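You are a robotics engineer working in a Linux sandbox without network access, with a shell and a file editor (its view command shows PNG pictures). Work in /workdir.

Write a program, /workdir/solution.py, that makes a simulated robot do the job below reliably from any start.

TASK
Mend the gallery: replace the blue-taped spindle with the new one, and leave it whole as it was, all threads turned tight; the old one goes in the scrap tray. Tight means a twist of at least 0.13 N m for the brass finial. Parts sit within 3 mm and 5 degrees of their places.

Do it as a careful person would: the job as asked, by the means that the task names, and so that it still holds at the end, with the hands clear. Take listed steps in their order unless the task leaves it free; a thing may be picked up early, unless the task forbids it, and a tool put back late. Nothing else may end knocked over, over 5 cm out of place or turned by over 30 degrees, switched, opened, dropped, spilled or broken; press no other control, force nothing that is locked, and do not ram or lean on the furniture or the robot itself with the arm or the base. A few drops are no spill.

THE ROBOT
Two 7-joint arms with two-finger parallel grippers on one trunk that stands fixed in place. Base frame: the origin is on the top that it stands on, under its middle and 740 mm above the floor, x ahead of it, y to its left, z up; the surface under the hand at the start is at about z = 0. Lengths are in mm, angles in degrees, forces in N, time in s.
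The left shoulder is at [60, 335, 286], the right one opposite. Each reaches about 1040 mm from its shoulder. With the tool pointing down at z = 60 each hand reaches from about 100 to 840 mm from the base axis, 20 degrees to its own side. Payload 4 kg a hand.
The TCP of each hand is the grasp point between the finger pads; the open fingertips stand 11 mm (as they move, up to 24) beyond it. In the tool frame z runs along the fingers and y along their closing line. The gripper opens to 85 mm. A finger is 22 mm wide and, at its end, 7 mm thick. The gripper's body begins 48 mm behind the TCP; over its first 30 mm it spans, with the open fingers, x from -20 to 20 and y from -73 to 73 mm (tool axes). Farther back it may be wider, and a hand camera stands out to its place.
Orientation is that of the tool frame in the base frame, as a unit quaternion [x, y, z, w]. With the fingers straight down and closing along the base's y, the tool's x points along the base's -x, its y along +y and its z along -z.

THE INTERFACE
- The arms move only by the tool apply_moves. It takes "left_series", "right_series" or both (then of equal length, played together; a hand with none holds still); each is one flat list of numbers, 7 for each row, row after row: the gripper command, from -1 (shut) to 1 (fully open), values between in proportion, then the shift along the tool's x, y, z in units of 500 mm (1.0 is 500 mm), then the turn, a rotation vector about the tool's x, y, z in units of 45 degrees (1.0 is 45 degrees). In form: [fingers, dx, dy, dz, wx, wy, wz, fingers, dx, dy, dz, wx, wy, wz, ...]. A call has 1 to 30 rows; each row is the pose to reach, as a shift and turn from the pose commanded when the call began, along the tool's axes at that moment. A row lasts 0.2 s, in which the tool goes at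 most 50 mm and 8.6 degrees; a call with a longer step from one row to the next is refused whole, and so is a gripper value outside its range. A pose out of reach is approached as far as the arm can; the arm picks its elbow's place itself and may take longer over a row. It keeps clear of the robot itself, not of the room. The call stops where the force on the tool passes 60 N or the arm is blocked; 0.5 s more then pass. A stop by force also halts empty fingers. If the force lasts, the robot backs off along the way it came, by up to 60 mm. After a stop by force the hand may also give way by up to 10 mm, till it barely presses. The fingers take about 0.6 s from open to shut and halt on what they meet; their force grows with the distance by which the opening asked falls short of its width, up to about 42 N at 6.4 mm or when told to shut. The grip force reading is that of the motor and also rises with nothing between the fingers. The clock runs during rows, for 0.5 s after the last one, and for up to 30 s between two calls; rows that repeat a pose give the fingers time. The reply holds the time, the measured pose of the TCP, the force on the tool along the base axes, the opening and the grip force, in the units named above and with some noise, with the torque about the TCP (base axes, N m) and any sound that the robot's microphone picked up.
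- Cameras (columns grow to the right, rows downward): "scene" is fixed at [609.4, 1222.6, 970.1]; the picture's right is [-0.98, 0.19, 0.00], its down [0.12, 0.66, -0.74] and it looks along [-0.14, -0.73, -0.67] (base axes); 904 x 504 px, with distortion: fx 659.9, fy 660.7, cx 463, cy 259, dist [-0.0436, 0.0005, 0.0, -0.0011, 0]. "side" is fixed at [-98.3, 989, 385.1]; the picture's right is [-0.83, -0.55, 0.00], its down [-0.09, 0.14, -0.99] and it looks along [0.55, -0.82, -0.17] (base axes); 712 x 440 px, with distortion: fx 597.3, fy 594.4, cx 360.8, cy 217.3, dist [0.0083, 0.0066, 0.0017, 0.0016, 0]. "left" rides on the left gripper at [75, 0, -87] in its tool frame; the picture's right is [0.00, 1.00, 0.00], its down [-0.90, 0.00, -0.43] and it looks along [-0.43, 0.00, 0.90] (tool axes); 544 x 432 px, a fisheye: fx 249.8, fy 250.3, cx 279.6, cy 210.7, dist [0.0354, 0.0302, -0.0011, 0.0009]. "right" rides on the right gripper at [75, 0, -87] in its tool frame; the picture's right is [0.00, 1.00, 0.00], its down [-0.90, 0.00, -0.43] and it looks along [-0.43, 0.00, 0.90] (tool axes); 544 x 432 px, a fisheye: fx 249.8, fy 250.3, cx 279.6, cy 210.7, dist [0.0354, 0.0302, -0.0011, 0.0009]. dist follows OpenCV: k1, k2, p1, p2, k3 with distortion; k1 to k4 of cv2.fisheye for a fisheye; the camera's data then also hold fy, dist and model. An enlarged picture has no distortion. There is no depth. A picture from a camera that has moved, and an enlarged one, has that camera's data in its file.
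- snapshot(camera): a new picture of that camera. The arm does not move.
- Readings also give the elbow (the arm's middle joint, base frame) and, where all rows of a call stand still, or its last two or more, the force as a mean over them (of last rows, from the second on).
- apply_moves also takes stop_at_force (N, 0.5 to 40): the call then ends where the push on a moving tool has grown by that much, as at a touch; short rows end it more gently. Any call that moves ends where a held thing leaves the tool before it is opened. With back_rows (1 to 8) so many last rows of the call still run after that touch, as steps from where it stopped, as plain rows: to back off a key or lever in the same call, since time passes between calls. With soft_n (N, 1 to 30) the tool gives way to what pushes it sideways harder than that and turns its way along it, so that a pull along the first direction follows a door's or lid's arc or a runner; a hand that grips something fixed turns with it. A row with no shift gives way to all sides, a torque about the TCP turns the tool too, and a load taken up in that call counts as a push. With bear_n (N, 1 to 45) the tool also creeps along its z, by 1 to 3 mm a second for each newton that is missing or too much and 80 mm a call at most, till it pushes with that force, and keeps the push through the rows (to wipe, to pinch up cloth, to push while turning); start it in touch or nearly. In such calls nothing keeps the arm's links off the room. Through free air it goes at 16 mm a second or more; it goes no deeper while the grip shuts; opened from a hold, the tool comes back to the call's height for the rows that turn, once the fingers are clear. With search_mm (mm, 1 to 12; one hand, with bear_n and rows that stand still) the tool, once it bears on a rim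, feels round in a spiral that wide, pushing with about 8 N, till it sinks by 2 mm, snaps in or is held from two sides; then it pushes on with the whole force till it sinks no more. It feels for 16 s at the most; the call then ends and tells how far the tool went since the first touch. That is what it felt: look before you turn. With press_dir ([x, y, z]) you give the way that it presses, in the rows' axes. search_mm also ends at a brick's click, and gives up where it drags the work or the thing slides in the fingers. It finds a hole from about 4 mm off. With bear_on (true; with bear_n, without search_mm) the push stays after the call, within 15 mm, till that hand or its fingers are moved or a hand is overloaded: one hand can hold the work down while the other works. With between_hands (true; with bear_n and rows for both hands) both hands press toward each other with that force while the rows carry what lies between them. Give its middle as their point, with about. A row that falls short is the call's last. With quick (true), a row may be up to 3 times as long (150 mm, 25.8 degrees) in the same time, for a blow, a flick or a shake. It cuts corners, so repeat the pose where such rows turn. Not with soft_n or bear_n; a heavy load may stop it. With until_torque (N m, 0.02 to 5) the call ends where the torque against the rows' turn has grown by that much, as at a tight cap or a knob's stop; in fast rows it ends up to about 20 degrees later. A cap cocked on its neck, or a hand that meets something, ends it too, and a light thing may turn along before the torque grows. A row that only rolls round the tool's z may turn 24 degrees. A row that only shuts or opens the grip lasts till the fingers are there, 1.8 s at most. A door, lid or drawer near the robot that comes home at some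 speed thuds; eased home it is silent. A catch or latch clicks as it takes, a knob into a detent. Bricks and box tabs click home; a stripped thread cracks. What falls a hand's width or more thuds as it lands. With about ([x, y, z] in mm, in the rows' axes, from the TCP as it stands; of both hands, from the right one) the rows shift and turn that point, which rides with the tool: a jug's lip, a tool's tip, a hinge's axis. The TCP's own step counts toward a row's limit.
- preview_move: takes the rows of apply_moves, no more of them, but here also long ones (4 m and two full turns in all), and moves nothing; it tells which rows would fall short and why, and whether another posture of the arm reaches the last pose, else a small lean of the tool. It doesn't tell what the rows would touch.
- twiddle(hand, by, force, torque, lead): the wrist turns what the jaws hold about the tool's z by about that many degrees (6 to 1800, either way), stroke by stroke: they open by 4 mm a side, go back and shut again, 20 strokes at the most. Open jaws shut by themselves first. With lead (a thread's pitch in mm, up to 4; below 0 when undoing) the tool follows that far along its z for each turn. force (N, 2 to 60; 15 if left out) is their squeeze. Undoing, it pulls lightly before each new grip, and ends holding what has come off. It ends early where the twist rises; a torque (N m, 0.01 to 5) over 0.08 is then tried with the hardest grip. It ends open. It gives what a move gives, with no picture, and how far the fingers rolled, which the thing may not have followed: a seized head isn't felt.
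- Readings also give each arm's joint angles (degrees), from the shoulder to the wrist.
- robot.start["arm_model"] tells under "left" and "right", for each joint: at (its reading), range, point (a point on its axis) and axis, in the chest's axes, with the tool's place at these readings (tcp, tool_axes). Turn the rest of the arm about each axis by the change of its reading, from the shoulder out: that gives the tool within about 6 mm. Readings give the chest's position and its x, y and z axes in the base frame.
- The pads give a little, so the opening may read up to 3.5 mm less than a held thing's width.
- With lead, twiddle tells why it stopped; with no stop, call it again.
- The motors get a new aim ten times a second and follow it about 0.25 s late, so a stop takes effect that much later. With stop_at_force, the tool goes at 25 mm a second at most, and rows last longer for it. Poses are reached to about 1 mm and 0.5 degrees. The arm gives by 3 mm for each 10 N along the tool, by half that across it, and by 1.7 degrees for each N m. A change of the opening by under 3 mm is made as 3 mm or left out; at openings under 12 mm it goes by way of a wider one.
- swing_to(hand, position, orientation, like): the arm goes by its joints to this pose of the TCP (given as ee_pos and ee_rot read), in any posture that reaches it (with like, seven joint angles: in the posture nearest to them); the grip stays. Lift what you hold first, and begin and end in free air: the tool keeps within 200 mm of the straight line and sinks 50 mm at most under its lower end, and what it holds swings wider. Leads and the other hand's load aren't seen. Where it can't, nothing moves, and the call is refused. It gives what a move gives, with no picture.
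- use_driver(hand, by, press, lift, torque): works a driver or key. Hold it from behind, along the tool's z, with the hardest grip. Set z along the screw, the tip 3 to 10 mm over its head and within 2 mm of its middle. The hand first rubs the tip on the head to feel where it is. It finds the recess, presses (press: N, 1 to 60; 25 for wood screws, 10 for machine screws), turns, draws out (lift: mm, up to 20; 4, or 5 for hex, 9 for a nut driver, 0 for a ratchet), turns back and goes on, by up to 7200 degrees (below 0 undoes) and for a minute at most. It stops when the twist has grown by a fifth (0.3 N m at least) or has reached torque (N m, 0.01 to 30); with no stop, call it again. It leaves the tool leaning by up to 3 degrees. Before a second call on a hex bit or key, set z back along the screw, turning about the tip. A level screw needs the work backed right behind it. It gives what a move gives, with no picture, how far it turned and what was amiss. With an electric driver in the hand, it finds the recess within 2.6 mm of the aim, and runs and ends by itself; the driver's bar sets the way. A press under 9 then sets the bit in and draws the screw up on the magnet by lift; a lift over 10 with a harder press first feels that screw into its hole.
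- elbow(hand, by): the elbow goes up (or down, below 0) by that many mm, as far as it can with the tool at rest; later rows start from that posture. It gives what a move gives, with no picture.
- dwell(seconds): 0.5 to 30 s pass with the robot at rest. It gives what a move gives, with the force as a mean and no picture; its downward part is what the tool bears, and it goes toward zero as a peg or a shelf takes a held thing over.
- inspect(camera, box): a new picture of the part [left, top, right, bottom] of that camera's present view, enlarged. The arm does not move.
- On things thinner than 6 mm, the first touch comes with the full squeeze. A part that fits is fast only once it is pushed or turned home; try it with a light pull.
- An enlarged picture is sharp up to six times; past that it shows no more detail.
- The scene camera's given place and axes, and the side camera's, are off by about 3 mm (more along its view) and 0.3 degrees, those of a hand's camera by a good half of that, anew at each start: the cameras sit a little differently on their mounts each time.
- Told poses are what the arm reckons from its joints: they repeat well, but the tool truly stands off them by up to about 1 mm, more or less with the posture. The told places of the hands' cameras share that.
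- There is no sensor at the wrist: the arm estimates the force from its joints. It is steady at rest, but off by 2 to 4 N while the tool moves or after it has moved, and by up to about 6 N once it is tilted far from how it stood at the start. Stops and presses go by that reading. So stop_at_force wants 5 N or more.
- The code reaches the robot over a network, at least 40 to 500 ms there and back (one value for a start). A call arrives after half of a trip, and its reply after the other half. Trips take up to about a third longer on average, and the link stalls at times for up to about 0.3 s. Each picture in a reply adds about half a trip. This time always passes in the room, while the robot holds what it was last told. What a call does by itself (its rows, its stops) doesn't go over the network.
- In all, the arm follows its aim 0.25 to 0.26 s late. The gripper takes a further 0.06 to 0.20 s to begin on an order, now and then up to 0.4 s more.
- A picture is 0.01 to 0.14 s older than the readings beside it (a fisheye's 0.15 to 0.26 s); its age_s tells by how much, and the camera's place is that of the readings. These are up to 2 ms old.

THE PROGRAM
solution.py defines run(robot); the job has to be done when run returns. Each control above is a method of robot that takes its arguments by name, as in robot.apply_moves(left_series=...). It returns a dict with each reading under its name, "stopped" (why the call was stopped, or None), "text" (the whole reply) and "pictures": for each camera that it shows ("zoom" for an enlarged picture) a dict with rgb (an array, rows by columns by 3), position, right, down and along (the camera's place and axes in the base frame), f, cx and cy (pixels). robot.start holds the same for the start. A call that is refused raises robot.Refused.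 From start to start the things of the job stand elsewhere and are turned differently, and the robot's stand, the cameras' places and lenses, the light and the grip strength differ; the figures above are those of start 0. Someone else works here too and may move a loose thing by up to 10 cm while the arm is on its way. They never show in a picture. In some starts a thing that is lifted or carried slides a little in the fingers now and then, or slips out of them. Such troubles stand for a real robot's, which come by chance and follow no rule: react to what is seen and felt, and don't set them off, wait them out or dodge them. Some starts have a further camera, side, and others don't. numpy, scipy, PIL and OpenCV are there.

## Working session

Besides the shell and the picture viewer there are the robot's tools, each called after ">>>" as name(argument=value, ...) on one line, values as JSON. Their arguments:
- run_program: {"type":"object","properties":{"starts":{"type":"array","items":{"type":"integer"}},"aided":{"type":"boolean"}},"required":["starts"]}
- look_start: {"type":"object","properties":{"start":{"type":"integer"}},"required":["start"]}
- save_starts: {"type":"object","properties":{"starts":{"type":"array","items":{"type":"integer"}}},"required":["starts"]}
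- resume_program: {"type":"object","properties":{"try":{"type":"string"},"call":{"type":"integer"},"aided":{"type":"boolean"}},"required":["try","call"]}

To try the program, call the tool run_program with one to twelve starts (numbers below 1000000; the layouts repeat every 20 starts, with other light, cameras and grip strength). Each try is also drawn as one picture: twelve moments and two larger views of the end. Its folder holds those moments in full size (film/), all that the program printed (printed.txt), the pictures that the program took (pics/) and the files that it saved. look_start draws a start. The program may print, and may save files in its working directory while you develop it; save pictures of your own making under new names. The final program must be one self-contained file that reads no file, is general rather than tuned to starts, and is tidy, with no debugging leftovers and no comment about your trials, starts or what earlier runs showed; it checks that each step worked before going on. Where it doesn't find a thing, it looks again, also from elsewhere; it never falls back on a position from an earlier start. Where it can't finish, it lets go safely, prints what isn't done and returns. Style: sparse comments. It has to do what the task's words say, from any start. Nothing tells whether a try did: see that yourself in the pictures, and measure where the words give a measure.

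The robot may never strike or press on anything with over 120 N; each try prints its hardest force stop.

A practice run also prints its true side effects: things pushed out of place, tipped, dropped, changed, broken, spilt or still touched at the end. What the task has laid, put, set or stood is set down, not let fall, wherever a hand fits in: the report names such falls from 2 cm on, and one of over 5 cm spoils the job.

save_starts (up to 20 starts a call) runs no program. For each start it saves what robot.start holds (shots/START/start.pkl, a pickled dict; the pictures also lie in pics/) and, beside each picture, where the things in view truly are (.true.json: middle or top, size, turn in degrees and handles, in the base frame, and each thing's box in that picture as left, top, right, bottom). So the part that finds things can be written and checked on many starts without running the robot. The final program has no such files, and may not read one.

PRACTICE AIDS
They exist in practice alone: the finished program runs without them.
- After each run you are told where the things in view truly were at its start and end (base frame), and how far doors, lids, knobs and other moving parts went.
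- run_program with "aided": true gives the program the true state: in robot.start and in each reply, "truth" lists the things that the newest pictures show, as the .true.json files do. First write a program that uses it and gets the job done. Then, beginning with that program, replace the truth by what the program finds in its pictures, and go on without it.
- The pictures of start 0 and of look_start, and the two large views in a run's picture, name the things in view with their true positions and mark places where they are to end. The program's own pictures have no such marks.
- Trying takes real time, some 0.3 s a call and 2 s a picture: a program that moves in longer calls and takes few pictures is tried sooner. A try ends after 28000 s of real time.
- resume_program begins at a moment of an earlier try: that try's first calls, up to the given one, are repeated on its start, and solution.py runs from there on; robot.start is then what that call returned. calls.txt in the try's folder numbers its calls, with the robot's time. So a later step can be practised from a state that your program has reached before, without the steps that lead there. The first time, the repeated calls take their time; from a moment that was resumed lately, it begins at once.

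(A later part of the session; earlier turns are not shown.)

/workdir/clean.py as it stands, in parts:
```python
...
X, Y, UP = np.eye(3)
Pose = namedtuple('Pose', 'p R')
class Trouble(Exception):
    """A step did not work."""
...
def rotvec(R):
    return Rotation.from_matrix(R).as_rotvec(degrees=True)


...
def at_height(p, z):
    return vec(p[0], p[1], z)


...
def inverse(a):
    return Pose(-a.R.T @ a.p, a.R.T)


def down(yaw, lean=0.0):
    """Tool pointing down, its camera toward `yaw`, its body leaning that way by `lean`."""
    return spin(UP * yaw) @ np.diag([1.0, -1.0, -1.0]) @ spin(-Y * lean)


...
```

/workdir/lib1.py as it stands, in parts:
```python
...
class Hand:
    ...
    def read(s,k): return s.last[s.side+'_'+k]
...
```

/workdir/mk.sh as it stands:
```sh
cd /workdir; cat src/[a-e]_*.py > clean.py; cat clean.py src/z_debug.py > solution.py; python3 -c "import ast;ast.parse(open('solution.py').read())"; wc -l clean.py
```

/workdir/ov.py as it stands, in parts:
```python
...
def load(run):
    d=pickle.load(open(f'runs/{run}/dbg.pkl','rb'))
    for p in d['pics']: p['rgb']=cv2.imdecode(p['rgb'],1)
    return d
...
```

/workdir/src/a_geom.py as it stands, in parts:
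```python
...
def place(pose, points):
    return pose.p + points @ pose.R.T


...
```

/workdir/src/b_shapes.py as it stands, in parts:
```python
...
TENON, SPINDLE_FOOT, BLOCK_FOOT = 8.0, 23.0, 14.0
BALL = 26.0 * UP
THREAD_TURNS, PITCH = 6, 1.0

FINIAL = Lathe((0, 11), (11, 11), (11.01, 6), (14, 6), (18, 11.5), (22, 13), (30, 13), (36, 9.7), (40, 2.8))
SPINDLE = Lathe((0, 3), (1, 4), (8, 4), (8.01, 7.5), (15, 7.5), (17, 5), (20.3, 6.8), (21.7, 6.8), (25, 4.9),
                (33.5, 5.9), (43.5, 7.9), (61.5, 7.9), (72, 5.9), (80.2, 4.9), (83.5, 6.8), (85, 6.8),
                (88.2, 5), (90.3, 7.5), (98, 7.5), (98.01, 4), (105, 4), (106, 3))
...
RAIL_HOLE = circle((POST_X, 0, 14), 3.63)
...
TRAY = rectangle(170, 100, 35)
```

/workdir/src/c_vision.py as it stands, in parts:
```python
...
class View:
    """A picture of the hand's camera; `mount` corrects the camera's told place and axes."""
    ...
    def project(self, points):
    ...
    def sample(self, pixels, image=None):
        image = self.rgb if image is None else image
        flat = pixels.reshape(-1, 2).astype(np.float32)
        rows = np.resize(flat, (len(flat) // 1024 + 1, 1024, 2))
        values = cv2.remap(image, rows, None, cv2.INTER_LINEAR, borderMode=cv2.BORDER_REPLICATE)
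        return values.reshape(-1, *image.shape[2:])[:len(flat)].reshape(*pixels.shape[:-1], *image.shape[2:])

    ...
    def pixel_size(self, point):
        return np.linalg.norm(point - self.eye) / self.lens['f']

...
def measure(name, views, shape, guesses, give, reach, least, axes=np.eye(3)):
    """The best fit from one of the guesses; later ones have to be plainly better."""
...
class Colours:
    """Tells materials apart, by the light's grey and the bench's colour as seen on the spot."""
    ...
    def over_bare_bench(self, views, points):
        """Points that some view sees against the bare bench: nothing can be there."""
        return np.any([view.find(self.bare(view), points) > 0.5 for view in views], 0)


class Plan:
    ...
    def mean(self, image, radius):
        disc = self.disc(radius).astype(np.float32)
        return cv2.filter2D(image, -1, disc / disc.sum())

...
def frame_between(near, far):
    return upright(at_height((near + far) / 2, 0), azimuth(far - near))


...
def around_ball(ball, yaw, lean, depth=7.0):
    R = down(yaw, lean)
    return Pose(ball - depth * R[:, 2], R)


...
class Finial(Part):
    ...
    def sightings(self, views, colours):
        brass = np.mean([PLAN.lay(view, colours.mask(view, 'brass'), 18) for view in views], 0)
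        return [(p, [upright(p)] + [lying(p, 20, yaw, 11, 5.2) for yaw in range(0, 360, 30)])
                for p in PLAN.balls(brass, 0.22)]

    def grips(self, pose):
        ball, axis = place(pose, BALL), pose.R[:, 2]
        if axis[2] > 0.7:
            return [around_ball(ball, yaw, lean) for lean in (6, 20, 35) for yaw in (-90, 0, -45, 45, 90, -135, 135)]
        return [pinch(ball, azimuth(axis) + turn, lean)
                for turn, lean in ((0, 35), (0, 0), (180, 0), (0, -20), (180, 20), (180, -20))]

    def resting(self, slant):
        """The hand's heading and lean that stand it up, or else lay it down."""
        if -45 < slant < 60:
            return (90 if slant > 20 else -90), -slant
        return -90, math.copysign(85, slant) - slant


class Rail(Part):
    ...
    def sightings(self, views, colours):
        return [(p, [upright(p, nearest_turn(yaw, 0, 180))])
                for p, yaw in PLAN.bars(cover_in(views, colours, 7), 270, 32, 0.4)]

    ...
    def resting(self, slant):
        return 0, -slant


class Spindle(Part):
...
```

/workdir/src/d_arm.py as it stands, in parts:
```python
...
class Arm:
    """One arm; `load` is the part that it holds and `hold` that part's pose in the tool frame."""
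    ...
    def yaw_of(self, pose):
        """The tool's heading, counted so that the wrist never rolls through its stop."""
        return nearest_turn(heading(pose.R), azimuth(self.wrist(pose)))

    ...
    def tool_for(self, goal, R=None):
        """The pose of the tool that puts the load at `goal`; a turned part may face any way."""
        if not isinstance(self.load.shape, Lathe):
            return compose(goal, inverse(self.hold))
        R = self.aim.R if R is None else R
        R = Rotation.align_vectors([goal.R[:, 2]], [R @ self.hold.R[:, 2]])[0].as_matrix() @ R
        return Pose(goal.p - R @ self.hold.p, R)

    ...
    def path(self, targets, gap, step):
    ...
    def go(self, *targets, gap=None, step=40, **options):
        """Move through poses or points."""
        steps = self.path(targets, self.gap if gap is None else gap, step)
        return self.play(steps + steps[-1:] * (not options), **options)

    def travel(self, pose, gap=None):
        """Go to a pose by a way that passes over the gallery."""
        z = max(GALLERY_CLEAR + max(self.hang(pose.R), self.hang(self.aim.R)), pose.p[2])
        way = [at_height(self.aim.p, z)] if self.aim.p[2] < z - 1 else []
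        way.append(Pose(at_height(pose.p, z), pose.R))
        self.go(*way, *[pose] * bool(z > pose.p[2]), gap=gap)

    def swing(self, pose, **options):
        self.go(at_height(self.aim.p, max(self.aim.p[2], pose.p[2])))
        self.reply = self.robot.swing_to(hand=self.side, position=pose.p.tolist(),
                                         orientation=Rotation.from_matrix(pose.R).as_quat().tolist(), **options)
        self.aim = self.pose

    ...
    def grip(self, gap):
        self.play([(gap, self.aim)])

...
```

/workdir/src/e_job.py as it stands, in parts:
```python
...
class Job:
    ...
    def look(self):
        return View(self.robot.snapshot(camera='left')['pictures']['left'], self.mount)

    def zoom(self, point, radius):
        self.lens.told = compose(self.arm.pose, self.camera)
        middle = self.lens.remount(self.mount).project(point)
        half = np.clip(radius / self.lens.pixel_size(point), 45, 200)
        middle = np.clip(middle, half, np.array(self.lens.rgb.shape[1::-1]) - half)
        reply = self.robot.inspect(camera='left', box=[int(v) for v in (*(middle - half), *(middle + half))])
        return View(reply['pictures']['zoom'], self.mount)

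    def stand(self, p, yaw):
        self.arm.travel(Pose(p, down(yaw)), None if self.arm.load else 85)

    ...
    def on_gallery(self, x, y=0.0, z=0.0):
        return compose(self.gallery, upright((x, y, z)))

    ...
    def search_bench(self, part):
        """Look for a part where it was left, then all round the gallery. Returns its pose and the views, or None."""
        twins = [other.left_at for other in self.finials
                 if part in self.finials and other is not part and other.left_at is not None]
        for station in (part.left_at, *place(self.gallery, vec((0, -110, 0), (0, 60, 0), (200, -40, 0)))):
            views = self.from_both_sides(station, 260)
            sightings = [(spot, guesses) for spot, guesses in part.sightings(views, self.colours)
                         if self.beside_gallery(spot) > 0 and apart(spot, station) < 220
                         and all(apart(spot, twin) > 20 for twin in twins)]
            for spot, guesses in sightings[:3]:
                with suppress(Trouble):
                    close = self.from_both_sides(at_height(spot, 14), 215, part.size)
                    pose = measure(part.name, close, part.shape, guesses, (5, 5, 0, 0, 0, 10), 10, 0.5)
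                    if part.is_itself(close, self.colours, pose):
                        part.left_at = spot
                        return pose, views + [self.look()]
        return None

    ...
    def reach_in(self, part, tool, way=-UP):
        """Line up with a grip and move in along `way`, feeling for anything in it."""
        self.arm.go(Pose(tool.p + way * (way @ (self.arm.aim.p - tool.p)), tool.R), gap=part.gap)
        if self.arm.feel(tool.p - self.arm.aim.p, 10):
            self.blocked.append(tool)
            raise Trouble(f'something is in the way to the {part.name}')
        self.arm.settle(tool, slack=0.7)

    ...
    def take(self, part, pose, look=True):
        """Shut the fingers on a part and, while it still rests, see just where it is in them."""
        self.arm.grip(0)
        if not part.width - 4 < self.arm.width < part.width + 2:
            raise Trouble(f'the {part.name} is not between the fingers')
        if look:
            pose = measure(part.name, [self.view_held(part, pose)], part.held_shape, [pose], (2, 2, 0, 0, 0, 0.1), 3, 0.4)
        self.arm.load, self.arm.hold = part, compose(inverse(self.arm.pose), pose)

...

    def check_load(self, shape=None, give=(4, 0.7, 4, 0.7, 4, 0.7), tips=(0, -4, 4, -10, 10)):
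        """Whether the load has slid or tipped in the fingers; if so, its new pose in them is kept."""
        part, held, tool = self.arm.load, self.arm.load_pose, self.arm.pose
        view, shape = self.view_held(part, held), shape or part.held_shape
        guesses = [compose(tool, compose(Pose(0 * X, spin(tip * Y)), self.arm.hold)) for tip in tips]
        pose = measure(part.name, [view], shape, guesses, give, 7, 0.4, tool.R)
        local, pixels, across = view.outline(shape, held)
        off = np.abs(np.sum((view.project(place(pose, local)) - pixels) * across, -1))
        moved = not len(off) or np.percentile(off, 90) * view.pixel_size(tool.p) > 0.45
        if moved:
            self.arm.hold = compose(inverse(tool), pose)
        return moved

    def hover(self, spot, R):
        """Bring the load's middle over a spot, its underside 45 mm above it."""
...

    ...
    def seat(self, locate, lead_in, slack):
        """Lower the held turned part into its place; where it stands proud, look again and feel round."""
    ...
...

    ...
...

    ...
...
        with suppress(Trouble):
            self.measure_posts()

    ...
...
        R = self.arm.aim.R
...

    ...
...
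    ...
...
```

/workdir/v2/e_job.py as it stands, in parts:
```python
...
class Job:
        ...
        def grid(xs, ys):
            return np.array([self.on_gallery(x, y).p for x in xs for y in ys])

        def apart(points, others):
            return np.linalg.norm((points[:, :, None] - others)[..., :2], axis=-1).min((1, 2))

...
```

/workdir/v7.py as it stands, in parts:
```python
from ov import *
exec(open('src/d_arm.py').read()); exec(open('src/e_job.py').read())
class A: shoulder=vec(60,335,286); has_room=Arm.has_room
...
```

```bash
        middle = R @ place(self.arm.hold, self.arm.load.shape.hull).mean(0)
        self.arm.travel(Pose(at_height(spot - middle, spot[2] + 45 + self.arm.hang(R)), R))

    def set_down(self, level):
        touched = self.arm.feel((level - 8 + self.arm.hang(self.arm.aim.R) - self.arm.aim.p[2]) * UP)
        if not touched or self.arm.pose.p[2] - self.arm.hang(self.arm.aim.R) > level + 10:
            raise Trouble(f'the {self.arm.load.name} does not come to rest')
        self.arm.let_go()

    def park(self, part):
        if part.spot is None:
            self.reserve_spot(part, (0, -160) if part is self.rail else (30, -190))
        spot, part.spot = part.spot, None
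        turn, lean = part.resting(self.arm.slant)
        self.hover(spot, down(self.yaw + turn, lean))
        with suppress(Trouble):
            self.check_load()
        self.arm.go(Pose(self.arm.aim.p, down(self.yaw + turn, part.resting(self.arm.slant)[1])))
        self.set_down(0)
        part.spot = spot

    def seat(self, locate, lead_in, slack):
        """Lower the held turned part into its place; where it stands proud, look again and feel round."""
        hover = self.arm.aim
        for shift in SEARCH:
            goal = locate()
            self.check_load()
            self.arm.settle(self.arm.tool_for(upright(goal + shift + (lead_in + 3) * UP)), self.arm.hold.p[None])
            self.arm.feel(-(lead_in + 8) * UP)
            if self.arm.load_pose.p[2] - goal[2] < slack:
                self.arm.let_go()
                return
            self.arm.go(self.arm.aim.p + 10 * UP, hover)
        raise Trouble(f'the {self.arm.load.name} does not go into its place')

    # ---- finials

    def outward(self, point):
        return azimuth(point - self.arm.shoulder)

    def measure_on_post(self, finial):
        """A finial's foot, and by how many degrees it is unscrewed."""
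        foot = self.on_gallery(finial.post, z=RAIL_TOP).p
        views = self.from_both_sides(foot + BALL + 3 * UP, RAIL_TOP + 82, 26)
        guesses = [upright(foot + z * UP) for z in (0, 3, 6)]
        foot = measure(finial.name, views, FINIAL, guesses, (3, 3, 3, 0, 0, 0), 5, 0.5).p
        if finial.seated is None:
            finial.seated = foot[2]
        return foot, (foot[2] - finial.seated) / PITCH * 360

    def measure_stud(self, finial):
        post = self.on_gallery(finial.post, z=POST_TOP)
        return measure('stud', [self.zoom(post.p + 18 * UP, 16)], STUD_END, [post], (2, 2, 0, 0, 0, 0), 4, 0.5).p

    def see_stud_bare(self, finial):
        self.stand(self.on_gallery(finial.post, z=RAIL_TOP + 80).p, -90)
        self.measure_stud(finial)

    def turning_grip(self, foot, yaw):
        """Close to the shoulder the grip is higher up the ball and leans outward."""
        tool = around_ball(foot + BALL, yaw, 0, 14)
        away = spin(UP * self.outward(foot)) @ Y
        for lean in np.arange(0, 8, 0.25):
            if self.arm.has_room(tool):
                break
            R = spin(away * lean) @ down(yaw)
            tool = Pose(foot + BALL - 19 * R[:, 2], R)
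        return tool

    def turn_finial(self, finial, foot, by):
        """Turn a finial stroke by stroke, following its thread; clockwise above zero."""
        half = math.copysign(135 if apart(foot, self.arm.shoulder) > 230 else 105, by)
        count = math.ceil(by / (2 * half))
        self.reach_in(finial, self.turning_grip(foot, half))
        for k in range(count):
            z = np.clip(foot[2] - PITCH * by * k / count / 360, RAIL_TOP, RAIL_TOP + THREAD_TURNS * PITCH)
            push = 0.3 if by < 0 else -0.7 if k else -1.5
            self.arm.stroke(self.turning_grip(at_height(foot, z), half), by / count, 20 if k else 0, finial.gap, push * UP)

    def leave_finial(self, finial):
        self.arm.grip(finial.gap)
        self.arm.go(self.arm.aim.p + 40 * UP, step=15)

    def unscrew(self, finial):
        for _ in range(4):
            foot, undone = self.measure_on_post(finial)
            rest = THREAD_TURNS * 360 - undone
            self.turn_finial(finial, foot, -rest if rest > 500 else -max(rest, 0) - 300)
            self.leave_finial(finial)
            if rest <= 500:
                return
        raise Trouble(f'the {finial.name} does not come loose')

    def lift_finial(self, finial):
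        self.reserve_spot(finial, (0.3 * finial.post, -98))
        foot = at_height(self.measure_on_post(finial)[0], RAIL_TOP + THREAD_TURNS * PITCH)
        self.reach_in(finial, around_ball(foot + BALL, self.outward(foot) - 15, 6))
        self.take(finial, upright(foot))
        self.arm.go(around_ball(foot + BALL + UP, self.outward(foot) + 15, 6))
        self.draw_out(12)

    def place_finial(self, finial):
        if abs(self.arm.slant + 6) > 10:
            raise Trouble(f'the {finial.name} is held askew')
        foot = self.on_gallery(finial.post, z=RAIL_TOP + THREAD_TURNS * PITCH).p
        self.arm.travel(self.arm.tool_for(upright(foot + 40 * UP), down(self.outward(foot), 6)))
        self.seat(lambda: at_height(self.measure_stud(finial), foot[2]), STUD_TOP - foot[2], 1.5)
        finial.spot = None

    def tighten(self, finial, foot):
        """Short strokes with the hardest grip, whose pads slip before the thread can strip."""
        start = self.turning_grip(at_height(foot, RAIL_TOP), 20)
        self.arm.stroke(start, 40, finial.gap, finial.gap, 0 * UP)
        idle, tight = self.arm.reading('moment')[2], 0
        for _ in range(7):
            self.arm.stroke(start, 40, 0, finial.gap, 0 * UP)
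            tight += self.arm.reading('moment')[2] - idle > 0.18
            if tight == 2:
                return True
        return False

    def screw_down(self, finial):
        foot, undone = self.measure_on_post(finial)
        for _ in range(4):
            self.turn_finial(finial, foot, THREAD_TURNS * 360 if undone > 1850 else max(undone, 20))
            felt = self.tighten(finial, foot)
            self.leave_finial(finial)
            foot, undone = self.measure_on_post(finial)
            if felt and undone < 280:
                return
        raise Trouble(f'the {finial.name} does not come tight')

    # ---- rail

    def measure_posts(self, _=None):
        """The far post, seen from straight above, sets the gallery's place; the near one its direction."""
        self.stand(self.on_gallery(8, z=225).p, self.yaw)
        near, far = [measure('post', [self.zoom(top.p + 10 * UP, 24)], POST, [top], (3, 3, 0, 0, 0, 0), 5, 0.45).p
                     for top in (self.on_gallery(x, z=POST_TOP) for x in (-POST_X, POST_X))]
        self.gallery = frame_between(far - 2 * POST_X * unit(far - near), far)

    def measure_on_posts(self, rail):
        home = self.on_gallery(0, z=POST_TOP)
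        views = self.from_both_sides(home.p + 14 * UP, 260, rail.size)
        guesses = [self.on_gallery(0, z=POST_TOP + z) for z in (0, 8, 23)]
        return measure('rail', views, RAIL, guesses, (2, 2, 1.9, 0, 1, 0.5), 4, 0.4)

    def see_rail_home(self, rail):
        if place(self.measure_on_posts(rail), np.outer((-POST_X, POST_X), X))[:, 2].max() > POST_TOP + 3:
            raise Trouble('the rail stands proud')

    def lift_rail(self, rail):
        self.reserve_spot(rail, (0, -160))
        pose = self.measure_on_posts(rail)
        self.reach_in(rail, compose(upright(pose.p, azimuth(pose.R[:, 0])), Pose(vec(8, 0, 23), down(0))))
        self.take(rail, pose, look=False)
        self.draw_out(32)

    def fetch_rail(self, rail):
        with suppress(Trouble):
            self.measure_posts()

    def fit_rail(self, rail):
        """A rail that lands on a stud tips in the fingers; it is then laid down and taken anew."""
        hole = (RAIL_HOLE, (3, 0.1, 0, 0, 0, 0), (0,))
        self.arm.travel(self.arm.tool_for(self.on_gallery(0, -80, STUD_TOP + 25)))
        self.check_load(give=(3, 0.5, 2, 0.1, 2, 0.3), tips=(0, -3, 3, -7, 7))
        self.arm.go(self.arm.tool_for(self.on_gallery(0, 0, STUD_TOP + 25)))
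        self.check_load(*hole)
        holes = place(self.arm.hold, np.outer((-POST_X, POST_X), X))
        self.arm.settle(self.arm.tool_for(self.on_gallery(0, 0, STUD_TOP + 4)), holes)
        if not self.arm.feel(-10 * UP) and not self.check_load(*hole):
            self.arm.feel(-22 * UP, 8)
        if self.arm.load_pose.p[2] > POST_TOP + 3:
            self.arm.go(at_height(self.arm.aim.p, STUD_TOP + 45), step=5)
            raise Trouble('the rail does not go onto its studs')
        self.arm.let_go()
        rail.spot = None

    # ---- spindles

    def measure_in_slot(self, spindle):
        """Look at the slot from the side, with the fingers lined up for the spindle's head."""
        pose, R = self.on_gallery(self.slot, z=SPINDLE_FOOT), down(self.yaw + 90, 55)
        self.arm.travel(Pose(pose.p + 92 * UP - 69 * R[:, 2], R), spindle.gap)
        view = self.zoom(pose.p + 60 * UP, 60)
        return measure(spindle.name, [view], SPINDLE, [pose], (1, 0.3, 0, 0, 0, 0), 2, 0.3 if spindle.taped else 0.45)

    def pull_old(self, spindle):
        pose = self.measure_in_slot(spindle)
        R = self.arm.aim.R
        self.reach_in(spindle, Pose(pose.p + 92 * UP - 14 * R[:, 2], R), R[:, 2])
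        self.take(spindle, pose, look=False)
        self.draw_out(20)

    def scrap(self, spindle):
        tray = self.find_tray()
        yaw = nearest_turn(azimuth(tray.R[:, 0]), -90, 180)
        self.hover(at_height(tray.p, 50), down(yaw, spindle.resting(self.arm.slant)[1]))
        measure('scrap tray', [self.look()], TRAY, [tray], (2, 2, 0, 0, 0, 1), 8, 0.25)
        self.set_down(4)

    def see_scrapped(self, _):
        tray = self.find_tray()
        view = self.zoom(at_height(tray.p, 15), 100)
        floor = place(tray, grid(range(-60, 61, 2), range(-44, 45, 2), [15]))
        if view.find(self.colours.mask(view, 'tape'), floor).sum() < 15:
            raise Trouble('the old spindle is not in the tray')

    def pull_spare(self, spindle):
        guess, R = self.find_spare(), down(self.yaw + 90)
        self.arm.travel(Pose(guess.p + 150 * UP, R), spindle.gap + 10)
        pose = measure(spindle.name, [self.zoom(guess.p + 65 * UP, 36)], SPINDLE, [guess], (4, 4, 0, 1, 1, 0), 6, 0.5)
        self.reach_in(spindle, Pose(place(pose, 99 * UP), R))
        self.take(spindle, pose)
        self.draw_out(20)

    def fit_spare(self, spindle):
        mouth = self.on_gallery(self.slot, z=BASE_TOP)

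        def locate():
            return measure('socket', [self.zoom(mouth.p, 16)], SOCKET, [mouth], (2, 2, 0, 0, 0, 0), 3, 0.5).p - TENON * UP

        if spindle.may_rest(self.arm.slant):
            raise Trouble('the new spindle is held askew')
        self.arm.travel(self.arm.tool_for(upright(mouth.p + 45 * UP), down(self.yaw + 90, -self.arm.slant)))
        self.seat(locate, TENON, 3.5)

    # ---- the whole

    def make_room(self):
        aside = Pose(vec(340, -300, 400), down(135))
        try:
            self.other.go(at_height(self.other.aim.p, 400), aside)
        except Trouble:
            self.other.swing(aside)

    def back_off(self):
        if not self.arm.load:
            self.arm.grip(max(self.arm.gap, self.arm.width + 12))
        self.arm.go(at_height(self.arm.aim.p, max(self.arm.aim.p[2], GALLERY_CLEAR + self.arm.hang(self.arm.aim.R))),
                    step=20)

    def attempt(self, step, *args):
        """Whether a step works; if not, the hand is drawn clear."""
        troubles = (Trouble, self.robot.Refused)
        with suppress(*troubles):
            if not self.arm.load:
                self.arm.straighten()
        try:
            step(*args)
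            return True
        except troubles as trouble:
            self.setback = trouble
        with suppress(*troubles):
            self.back_off()
        return False

    def persist(self, step, *args):
        return any(self.attempt(step, *args) for _ in range(4))

    def bring(self, part, take_from_home, deliver):
        if not self.arm.load:
            found = part.left_at is not None and self.search_bench(part)
            if found:
                self.pick_up(part, *found)
            else:
                take_from_home(part)
        deliver(part)

    def move(self, part, take_from_home, deliver, check):
        """Bring a part until the check passes; after a setback it is put down and taken anew."""
        for _ in range(7):
            self.attempt(self.bring, part, take_from_home, deliver)
            if self.arm.load and part.may_rest(self.arm.slant):
                self.attempt(self.park, part)
            if not self.arm.load and self.attempt(check, part):
                return True
        return False

    def steps(self):
        yield 'move the other arm aside', self.persist, self.make_room
        yield 'find the gallery', self.persist, self.survey
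        for finial in self.finials:
            yield f'unscrew the {finial.name}', self.persist, self.unscrew, finial
            yield f'take off the {finial.name}', self.move, finial, self.lift_finial, self.park, self.see_stud_bare
        yield 'take off the rail', self.move, self.rail, self.lift_rail, self.park, self.measure_posts
        yield 'scrap the old spindle', self.move, self.old, self.pull_old, self.scrap, self.see_scrapped
        yield 'fit the new spindle', self.move, self.new, self.pull_spare, self.fit_spare, self.measure_in_slot
        yield 'find the studs', self.persist, self.measure_posts
        yield 'put the rail back', self.move, self.rail, self.lift_rail, self.fit_rail, self.see_rail_home
        for finial in self.finials:
            yield f'put on the {finial.name}', self.move, finial, self.lift_finial, self.place_finial, self.measure_on_post
            yield f'tighten the {finial.name}', self.persist, self.screw_down, finial

    def put_down_here(self):
        self.arm.feel(-self.arm.aim.p[2] * UP)
        self.arm.let_go()

    def withdraw(self):
        if self.arm.load:
            self.attempt(self.park, self.arm.load)
        if self.arm.load:
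            self.attempt(self.put_down_here)
        self.attempt(self.stand, vec(380, 350, 330), 0)


def run(robot):
    job = Job(robot)
    steps = list(job.steps())
    while steps and steps[0][1](*steps[0][2:]):
        steps.pop(0)
    if steps:
        print(f'Stopped: {job.setback}. Not done:', ', '.join(step[0] for step in steps))
    job.withdraw()
E
```

```text
(no output)
```

```bash
cd /workdir && cat > ed.py <<'E'
def sub(p,*pairs):
    p='/workdir/src/'+p; s=open(p).read()
    for a,b in zip(pairs[::2],pairs[1::2]):
        assert s.count(a)==1,(s.count(a),a)
        s=s.replace(a,b)
    open(p,'w').write(s)
def cut(p,a,b,new):
    p='/workdir/src/'+p; s=open(p).read(); i=s.index(a); j=s.index(b,i)
    open(p,'w').write(s[:i]+new+s[j:])
E
python3 - <<'E'
import sys; sys.path.insert(0,'/workdir')
from ed import *
sub('e_job.py',
'''            for spot, guesses in sightings[:3]:''','''            for spot, guesses in sorted(sightings[:3], key=lambda sighting: apart(sighting[0], part.left_at)):''',
'''(2, 2, 0, 0, 0, 0.1), 3, 0.4)''','''(2, 2, 0, 0, 0, 0.5), 3, 0.4)''',
'''tips=(0, -4, 4, -10, 10)):
        """Whether the load has slid or tipped in the fingers; if so, its new pose in them is kept."""''',
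'''tips=(0, -4, 4, -10, 10), slack=0.45):
        """How far the load has slid or tipped in the fingers; past `slack` its new pose in them is kept."""''',
'''        moved = not len(off) or np.percentile(off, 90) * view.pixel_size(tool.p) > 0.45
        if moved:
''','''        moved = np.percentile(off, 90) * view.pixel_size(tool.p) if len(off) else math.inf
        if moved > slack:
''',
'''        hole = (RAIL_HOLE, (3, 0.1, 0, 0, 0, 0), (0,))
        self.arm.travel(self.arm.tool_for(self.on_gallery(0, -80,''','''        hole = (RAIL_HOLE, (3, 0.1, 0, 0, 0, 0), (0,), 0)
        self.arm.travel(self.arm.tool_for(self.on_gallery(0, -90,''',
'''and not self.check_load(*hole):''','''and self.check_load(*hole) < 0.5:''',
'''    def fetch_rail(self, rail):
        with suppress(Trouble):
            self.measure_posts()

''','',
'''self.outward(foot) - 15, 6))''','''self.outward(foot) - 15, FINIAL_LEAN))''',
'''self.outward(foot) + 15, 6))''','''self.outward(foot) + 15, FINIAL_LEAN))''',
'''self.arm.slant + 6)''','''self.arm.slant + FINIAL_LEAN)''',
'''down(self.outward(foot), 6)''','''down(self.outward(foot), FINIAL_LEAN)''',
'''        self.hover(at_height(tray.p, 50), down(yaw, spindle.resting(self.arm.slant)[1]))
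        measure('scrap tray', [self.look()], TRAY, [tray], (2, 2, 0, 0, 0, 1), 8, 0.25)
''','''        self.hover(tray.p + 4 * UP, down(yaw, spindle.resting(self.arm.slant)[1]))
        floor = place(tray, grid(range(-72, 73, 4), range(-32, 33, 4)))
        if self.colours.over_bare_bench([self.look()], floor).mean() > 0.06:
            raise Trouble('the scrap tray has moved')
''',
'''    def move(self, part, take_from_home, deliver, check):''','''    def move(self, part, take_from_home, deliver, check, prepare=None):''',
'''        for _ in range(7):
            self.attempt(self.bring''','''        for _ in range(7):
            if prepare and not self.arm.load:
                self.attempt(prepare)
            self.attempt(self.bring''',
'''self.fit_spare, self.measure_in_slot
        yield 'find the studs', self.persist, self.measure_posts
''','''self.fit_spare, self.see_fitted
''',
'''self.fit_rail, self.see_rail_home
''','''self.fit_rail, self.see_rail_home, self.measure_posts
''',
'''        self.seat(locate, TENON, 3.5)
''','''        self.seat(locate, TENON, 3.5)

    def see_fitted(self, spindle):
        home = self.on_gallery(self.slot, z=SPINDLE_FOOT)
        self.stand(home.p + 150 * UP, self.yaw + 90)
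        measure(spindle.name, [self.zoom(home.p + 63 * UP, 36)], SPINDLE, [home], (1, 1, 0.5, 2, 2, 0), 3, 0.45)
''')
cut('e_job.py','    def measure_in_slot','        self.take(spindle, pose, look=False)','''    def pull_old(self, spindle):
        pose, R = self.on_gallery(self.slot, z=SPINDLE_FOOT), down(self.yaw + 90, 55)
        self.arm.travel(Pose(pose.p + 92 * UP - 69 * R[:, 2], R), spindle.gap)
        pose = measure(spindle.name, [self.zoom(pose.p + 60 * UP, 60)], SPINDLE, [pose], (1, 0.3, 0, 0, 0, 0), 2, 0.25)
        self.reach_in(spindle, Pose(pose.p + 92 * UP - 14 * R[:, 2], R), R[:, 2])
''')
sub('c_vision.py','''            return [around_ball(ball, yaw, lean) for lean in (6, 20, 35) for yaw in (-90, 0, -45, 45, 90, -135, 135)]''',
'''            return [around_ball(ball, yaw, lean) for lean in (FINIAL_LEAN, 20, 35)
                    for yaw in (-90, 0, -45, 45, 90, -135, 135)]''')
sub('b_shapes.py','''THREAD_TURNS, PITCH = 6, 1.0
''','''THREAD_TURNS, PITCH = 6, 1.0
FINIAL_LEAN = 8.0
''')
sub('d_arm.py','''        self.go(at_height(self.aim.p, max(self.aim.p[2], pose.p[2])))
        self.reply = self.robot.swing_to''','''        if self.aim.p[2] < 300:
            self.go(at_height(self.aim.p, 350))
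        self.reply = self.robot.swing_to''')
E
cat > src/z_debug.py <<'E'


# ======== debugging wrapper (not part of the final program)
import pickle, traceback, inspect as _ins
_LOG=open('dbg.txt','w'); _FITS=[]; _N=[0]; _JOB=[]; _TRUTH={}
np.set_printoptions(suppress=True,linewidth=200)
def _say(*a): print(*a,file=_LOG,flush=True)
def _who():
    return '/'.join([f.function for f in _ins.stack()[2:12][::-1] if f.function[0] not in '_<' and f.function not in('run','measure','go','play','travel','attempt','persist','move','bring','stand','look_from','look','zoom','g','view_held','from_both_sides') and f.filename==_who.__code__.co_filename])
_fit0=fit
def _fit(views,shape,guess,give,reach,axes=np.eye(3)):
    r=_fit0(views,shape,guess,give,reach,axes); w=_who()
    name=[k for k,v in globals().items() if v is shape][0]
    _say('  FIT',len(_FITS),w,name,r[0].p.round(2),'d',(r[0].p-guess.p).round(2),'rot',rotvec(r[0].R@guess.R.T).round(2),'share %.2f'%r[1])
    _FITS.append(dict(who=w,shape=name,pics=[v.lens['_n'] for v in views],eyes=[(v.eye,v.axes) for v in views],pose=tuple(r[0]),guess=tuple(guess),give=give,reach=reach,axes=axes,share=r[1]))
    return r
fit=_fit
_play0=Arm.play
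_INJECT=[]
def _play(self,steps,**o):
    try:
        for inj in list(_INJECT):
            if self.load and inj['part'] in self.load.name and inj['who'] in _who():
                _INJECT.remove(inj); _inject(self,**inj)
        return _play0(self,steps,**o)
    finally:
        P=self.pose; r=self.reply
        _say('#%d'%_N[0],r.get('t'),_who(),P.p,'e',(P.p-self.aim.p).round(1),'yaw %.1f'%self.yaw_of(P),np.degrees(P.R[:2,2]).round(1),'F',r[self.side+'_force'],'Mz',r[self.side+'_moment'][2],'w',self.width,r[self.side+'_grasp_force'],'j',np.round(r[self.side+'_joint angles']).astype(int),(r['stopped'] or '')[:150],*[l[:200] for l in r['text'].split('\n') if 'sound' in l or 'out of reach' in l])
Arm.play=_play
def _inject(arm,part,who,at,yaw=0,lean=0):
    J=_JOB[0]; load=arm.load; back=arm.aim; _say('INJECT',part,who,at); print('INJECT',part,at)
    arm.travel(Pose(J.on_gallery(*at).p,down(yaw,lean))); arm.load=None
    arm.grip(load.gap+10); arm.go(arm.aim.p+60*UP); arm.grip(0); arm.travel(Pose(at_height(back.p,max(back.p[2],220)),back.R)); arm.load=load
    arm.grip(0)
_cl0=Job.check_load
def _cl(self,*a,**k):
    m=_cl0(self,*a,**k); _say('  MOVED %.2f'%m,'slant %.1f'%self.arm.slant,'hold',self.arm.hold.p.round(1)); return m
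Job.check_load=_cl
_at0=Job.attempt
def _at(self,step,*a):
    ok=_at0(self,step,*a)
    if not ok:
        m=('FAILED',step.__name__,*[x.name for x in a[:1]],'|',str(self.setback)[:150],'| t',self.arm.reply.get('t'),'#%d'%_N[0]); _say(*m); print(*m)
    return ok
Job.attempt=_at
class _Spy:
    def __init__(s,r): s._r=r; s.start=r.start; s.Refused=r.Refused; s.pics=[]
    def __getattr__(s,k):
        f=getattr(s._r,k)
        def g(**kw):
            r=f(**kw); _N[0]+=1
            for p in (r.get('pictures') or {}).values():
                p['_n']=len(s.pics); s.pics.append(dict(p,rgb=cv2.imencode('.png',p['rgb'])[1],who=_who(),call=_N[0]))
                _say('#%d'%_N[0],'PIC',p['_n'],k,_who(),*[(t['name'][:9],t.get('centre'),t['yaw'],t.get('tilt')) for t in r.get('truth') or [] if any(n in t['name'] for n in('finial','spindle','rail','base'))])
            if k=='preview_move': _say('#%d'%_N[0],'PREVIEW',r['text'][:160].replace('\n',' '))
            if k=='swing_to': _say('#%d'%_N[0],'SWING',r.get('t'),r.get(kw['hand']+'_joint angles'),r['stopped'])
            return r
        return g
_init0=Job.__init__
def _init(self,r): _JOB.append(self); _init0(self,r)
Job.__init__=_init
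_run=run
def run(robot):
    spy=_Spy(robot)
    _INJECT.extend(_PLANS.get(round(robot.start['left_ee_pos'][0],1),[]))
    try: _run(spy)
    except Exception as e:
        _say(traceback.format_exc()); print('EXC',repr(e)[:200],[f.name for f in traceback.extract_tb(e.__traceback__)][3:])
    finally:
        J=_JOB[0]
        pickle.dump(dict(pics=spy.pics,fits=_FITS,mount=J.mount,grey=getattr(J.colours,'grey',0),bench=getattr(J.colours,'bench',0),gallery=J.gallery and tuple(J.gallery)),open('dbg.pkl','wb'))
_PLANS={}
E
sh mk.sh; python3 -m pyflakes clean.py 2>/dev/null
cat > t3.py <<'E'
from ov import *
import time
ims=[]
for s in (20,21,22,25,28):
    d=load(f'019_start{s}')
    C=Colours(View(d['pics'][0],np.zeros(6)))
    fs=[f for f in d['fits'] if 'calibrate' in f['who']]
    G=frame_between(fs[-6]['pose'][0],fs[-5]['pose'][0])
    w=View(d['pics'][2],np.zeros(6)); C.bench=np.median(w.sample(w.project(place(G,grid(range(-80,81,10),range(-200,-79,10))))),0)
    for p in d['pics']:
        if p['who'].endswith(('free_spot/look_from/look','find_spare/look_from/look','scrap/look_from/look')) or 'move' not in p['who'] and p['_n']>20:
            v=View(p,np.zeros(6)); out=[]
            for part in (Finial('f',0),Rail('r'),Spindle('s',False)):
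                t=time.time(); S=part.sightings([v],C); t=time.time()-t
                for spot,g in S[:3]:
                    x,y,_=place(inverse(G),spot)
                    if abs(x)<150 and abs(y)<32 or apart(spot,v.eye)>260: continue
                    t=time.time(); r=[fit([v],part.shape,q,(5,5,0,0,0,10),10) for q in g]; t=time.time()-t
                    out.append(f"{part.name}({x:.0f},{y:.0f}) {r[0][1]:.2f}"+(f"/{max(a[1] for a in r[1:]):.2f} {t:.0f}s" if len(r)>1 else ''))
            print(s,p['_n'],p['who'].split('/')[-3:][0],*out)
E
python3 t3.py
```

```text
1293 clean.py
20 13 free_spot s(198,-86) 0.35 s(33,-312) 0.30 s(110,-38) 0.54
20 21 free_spot f(36,-102) 1.00/0.65 1s s(198,-86) 0.38 s(33,-312) 0.30 s(112,-38) 0.63
20 23 free_spot f(34,-102) 1.00/0.73 1s f(-36,-102) 1.00/0.63 1s s(196,-86) 0.35 s(33,-312) 0.27 s(110,-38) 0.71
20 32 scrap f(180,-72) 0.48/0.44 1s r(68,-100) 0.28 r(508,-65) 0.24 s(318,-81) 0.42
20 33 find_spare f(32,-98) 1.00/0.69 1s r(30,134) 0.41 s(330,-83) 0.65
20 55 look_from r(-108,129) 0.61 s(110,36) 0.49
21 13 free_spot s(145,-64) 0.48
21 19 free_spot f(35,-95) 0.97/0.68 1s
21 21 free_spot f(-37,-97) 1.00/0.64 1s f(35,-95) 1.00/0.71 1s s(145,-64) 0.46 s(-113,-33) 0.54
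21 30 scrap r(415,-55) 0.64 s(311,-72) 0.27
21 31 find_spare f(37,-101) 1.00/0.70 1s f(-35,-103) 1.00/0.75 1s s(325,-84) 0.66
22 13 free_spot s(35,-313) 0.23
22 19 free_spot f(8,-99) 1.00/0.66 1s s(33,-313) 0.25 s(-114,-36) 0.56
22 21 free_spot f(8,-99) 1.00/0.61 1s f(-21,-217) 1.00/0.69 1s s(33,-313) 0.27 s(-112,-36) 0.57
22 31 scrap f(132,-93) 0.35/0.59 1s r(103,-271) 0.21 r(358,-12) 0.23
22 32 find_spare f(8,-101) 1.00/0.74 1s r(74,131) 0.39 r(248,133) 0.37 s(114,33) 0.49
22 56 look_from
25 13 free_spot s(216,-55) 0.41 s(33,-312) 0.25
25 21 look_from f(28,-102) 1.00/0.64 1s r(417,-219) 0.32 s(213,-255) 0.47
28 13 free_spot s(33,-312) 0.30 s(-114,-33) 0.62
28 19 free_spot f(35,-96) 1.00/0.65 1s s(33,-312) 0.29 s(-114,-33) 0.67
28 21 free_spot f(35,-96) 1.00/0.65 1s f(-37,-96) 1.00/0.70 1s s(33,-310) 0.24
28 31 scrap s(121,-266) 0.21
28 32 find_spare f(33,-100) 1.00/0.72 1s
28 54 look_from f(134,-36) 0.39/0.67 1s r(-108,127) 0.56 s(89,222) 0.12 s(-116,33) 0.59
```

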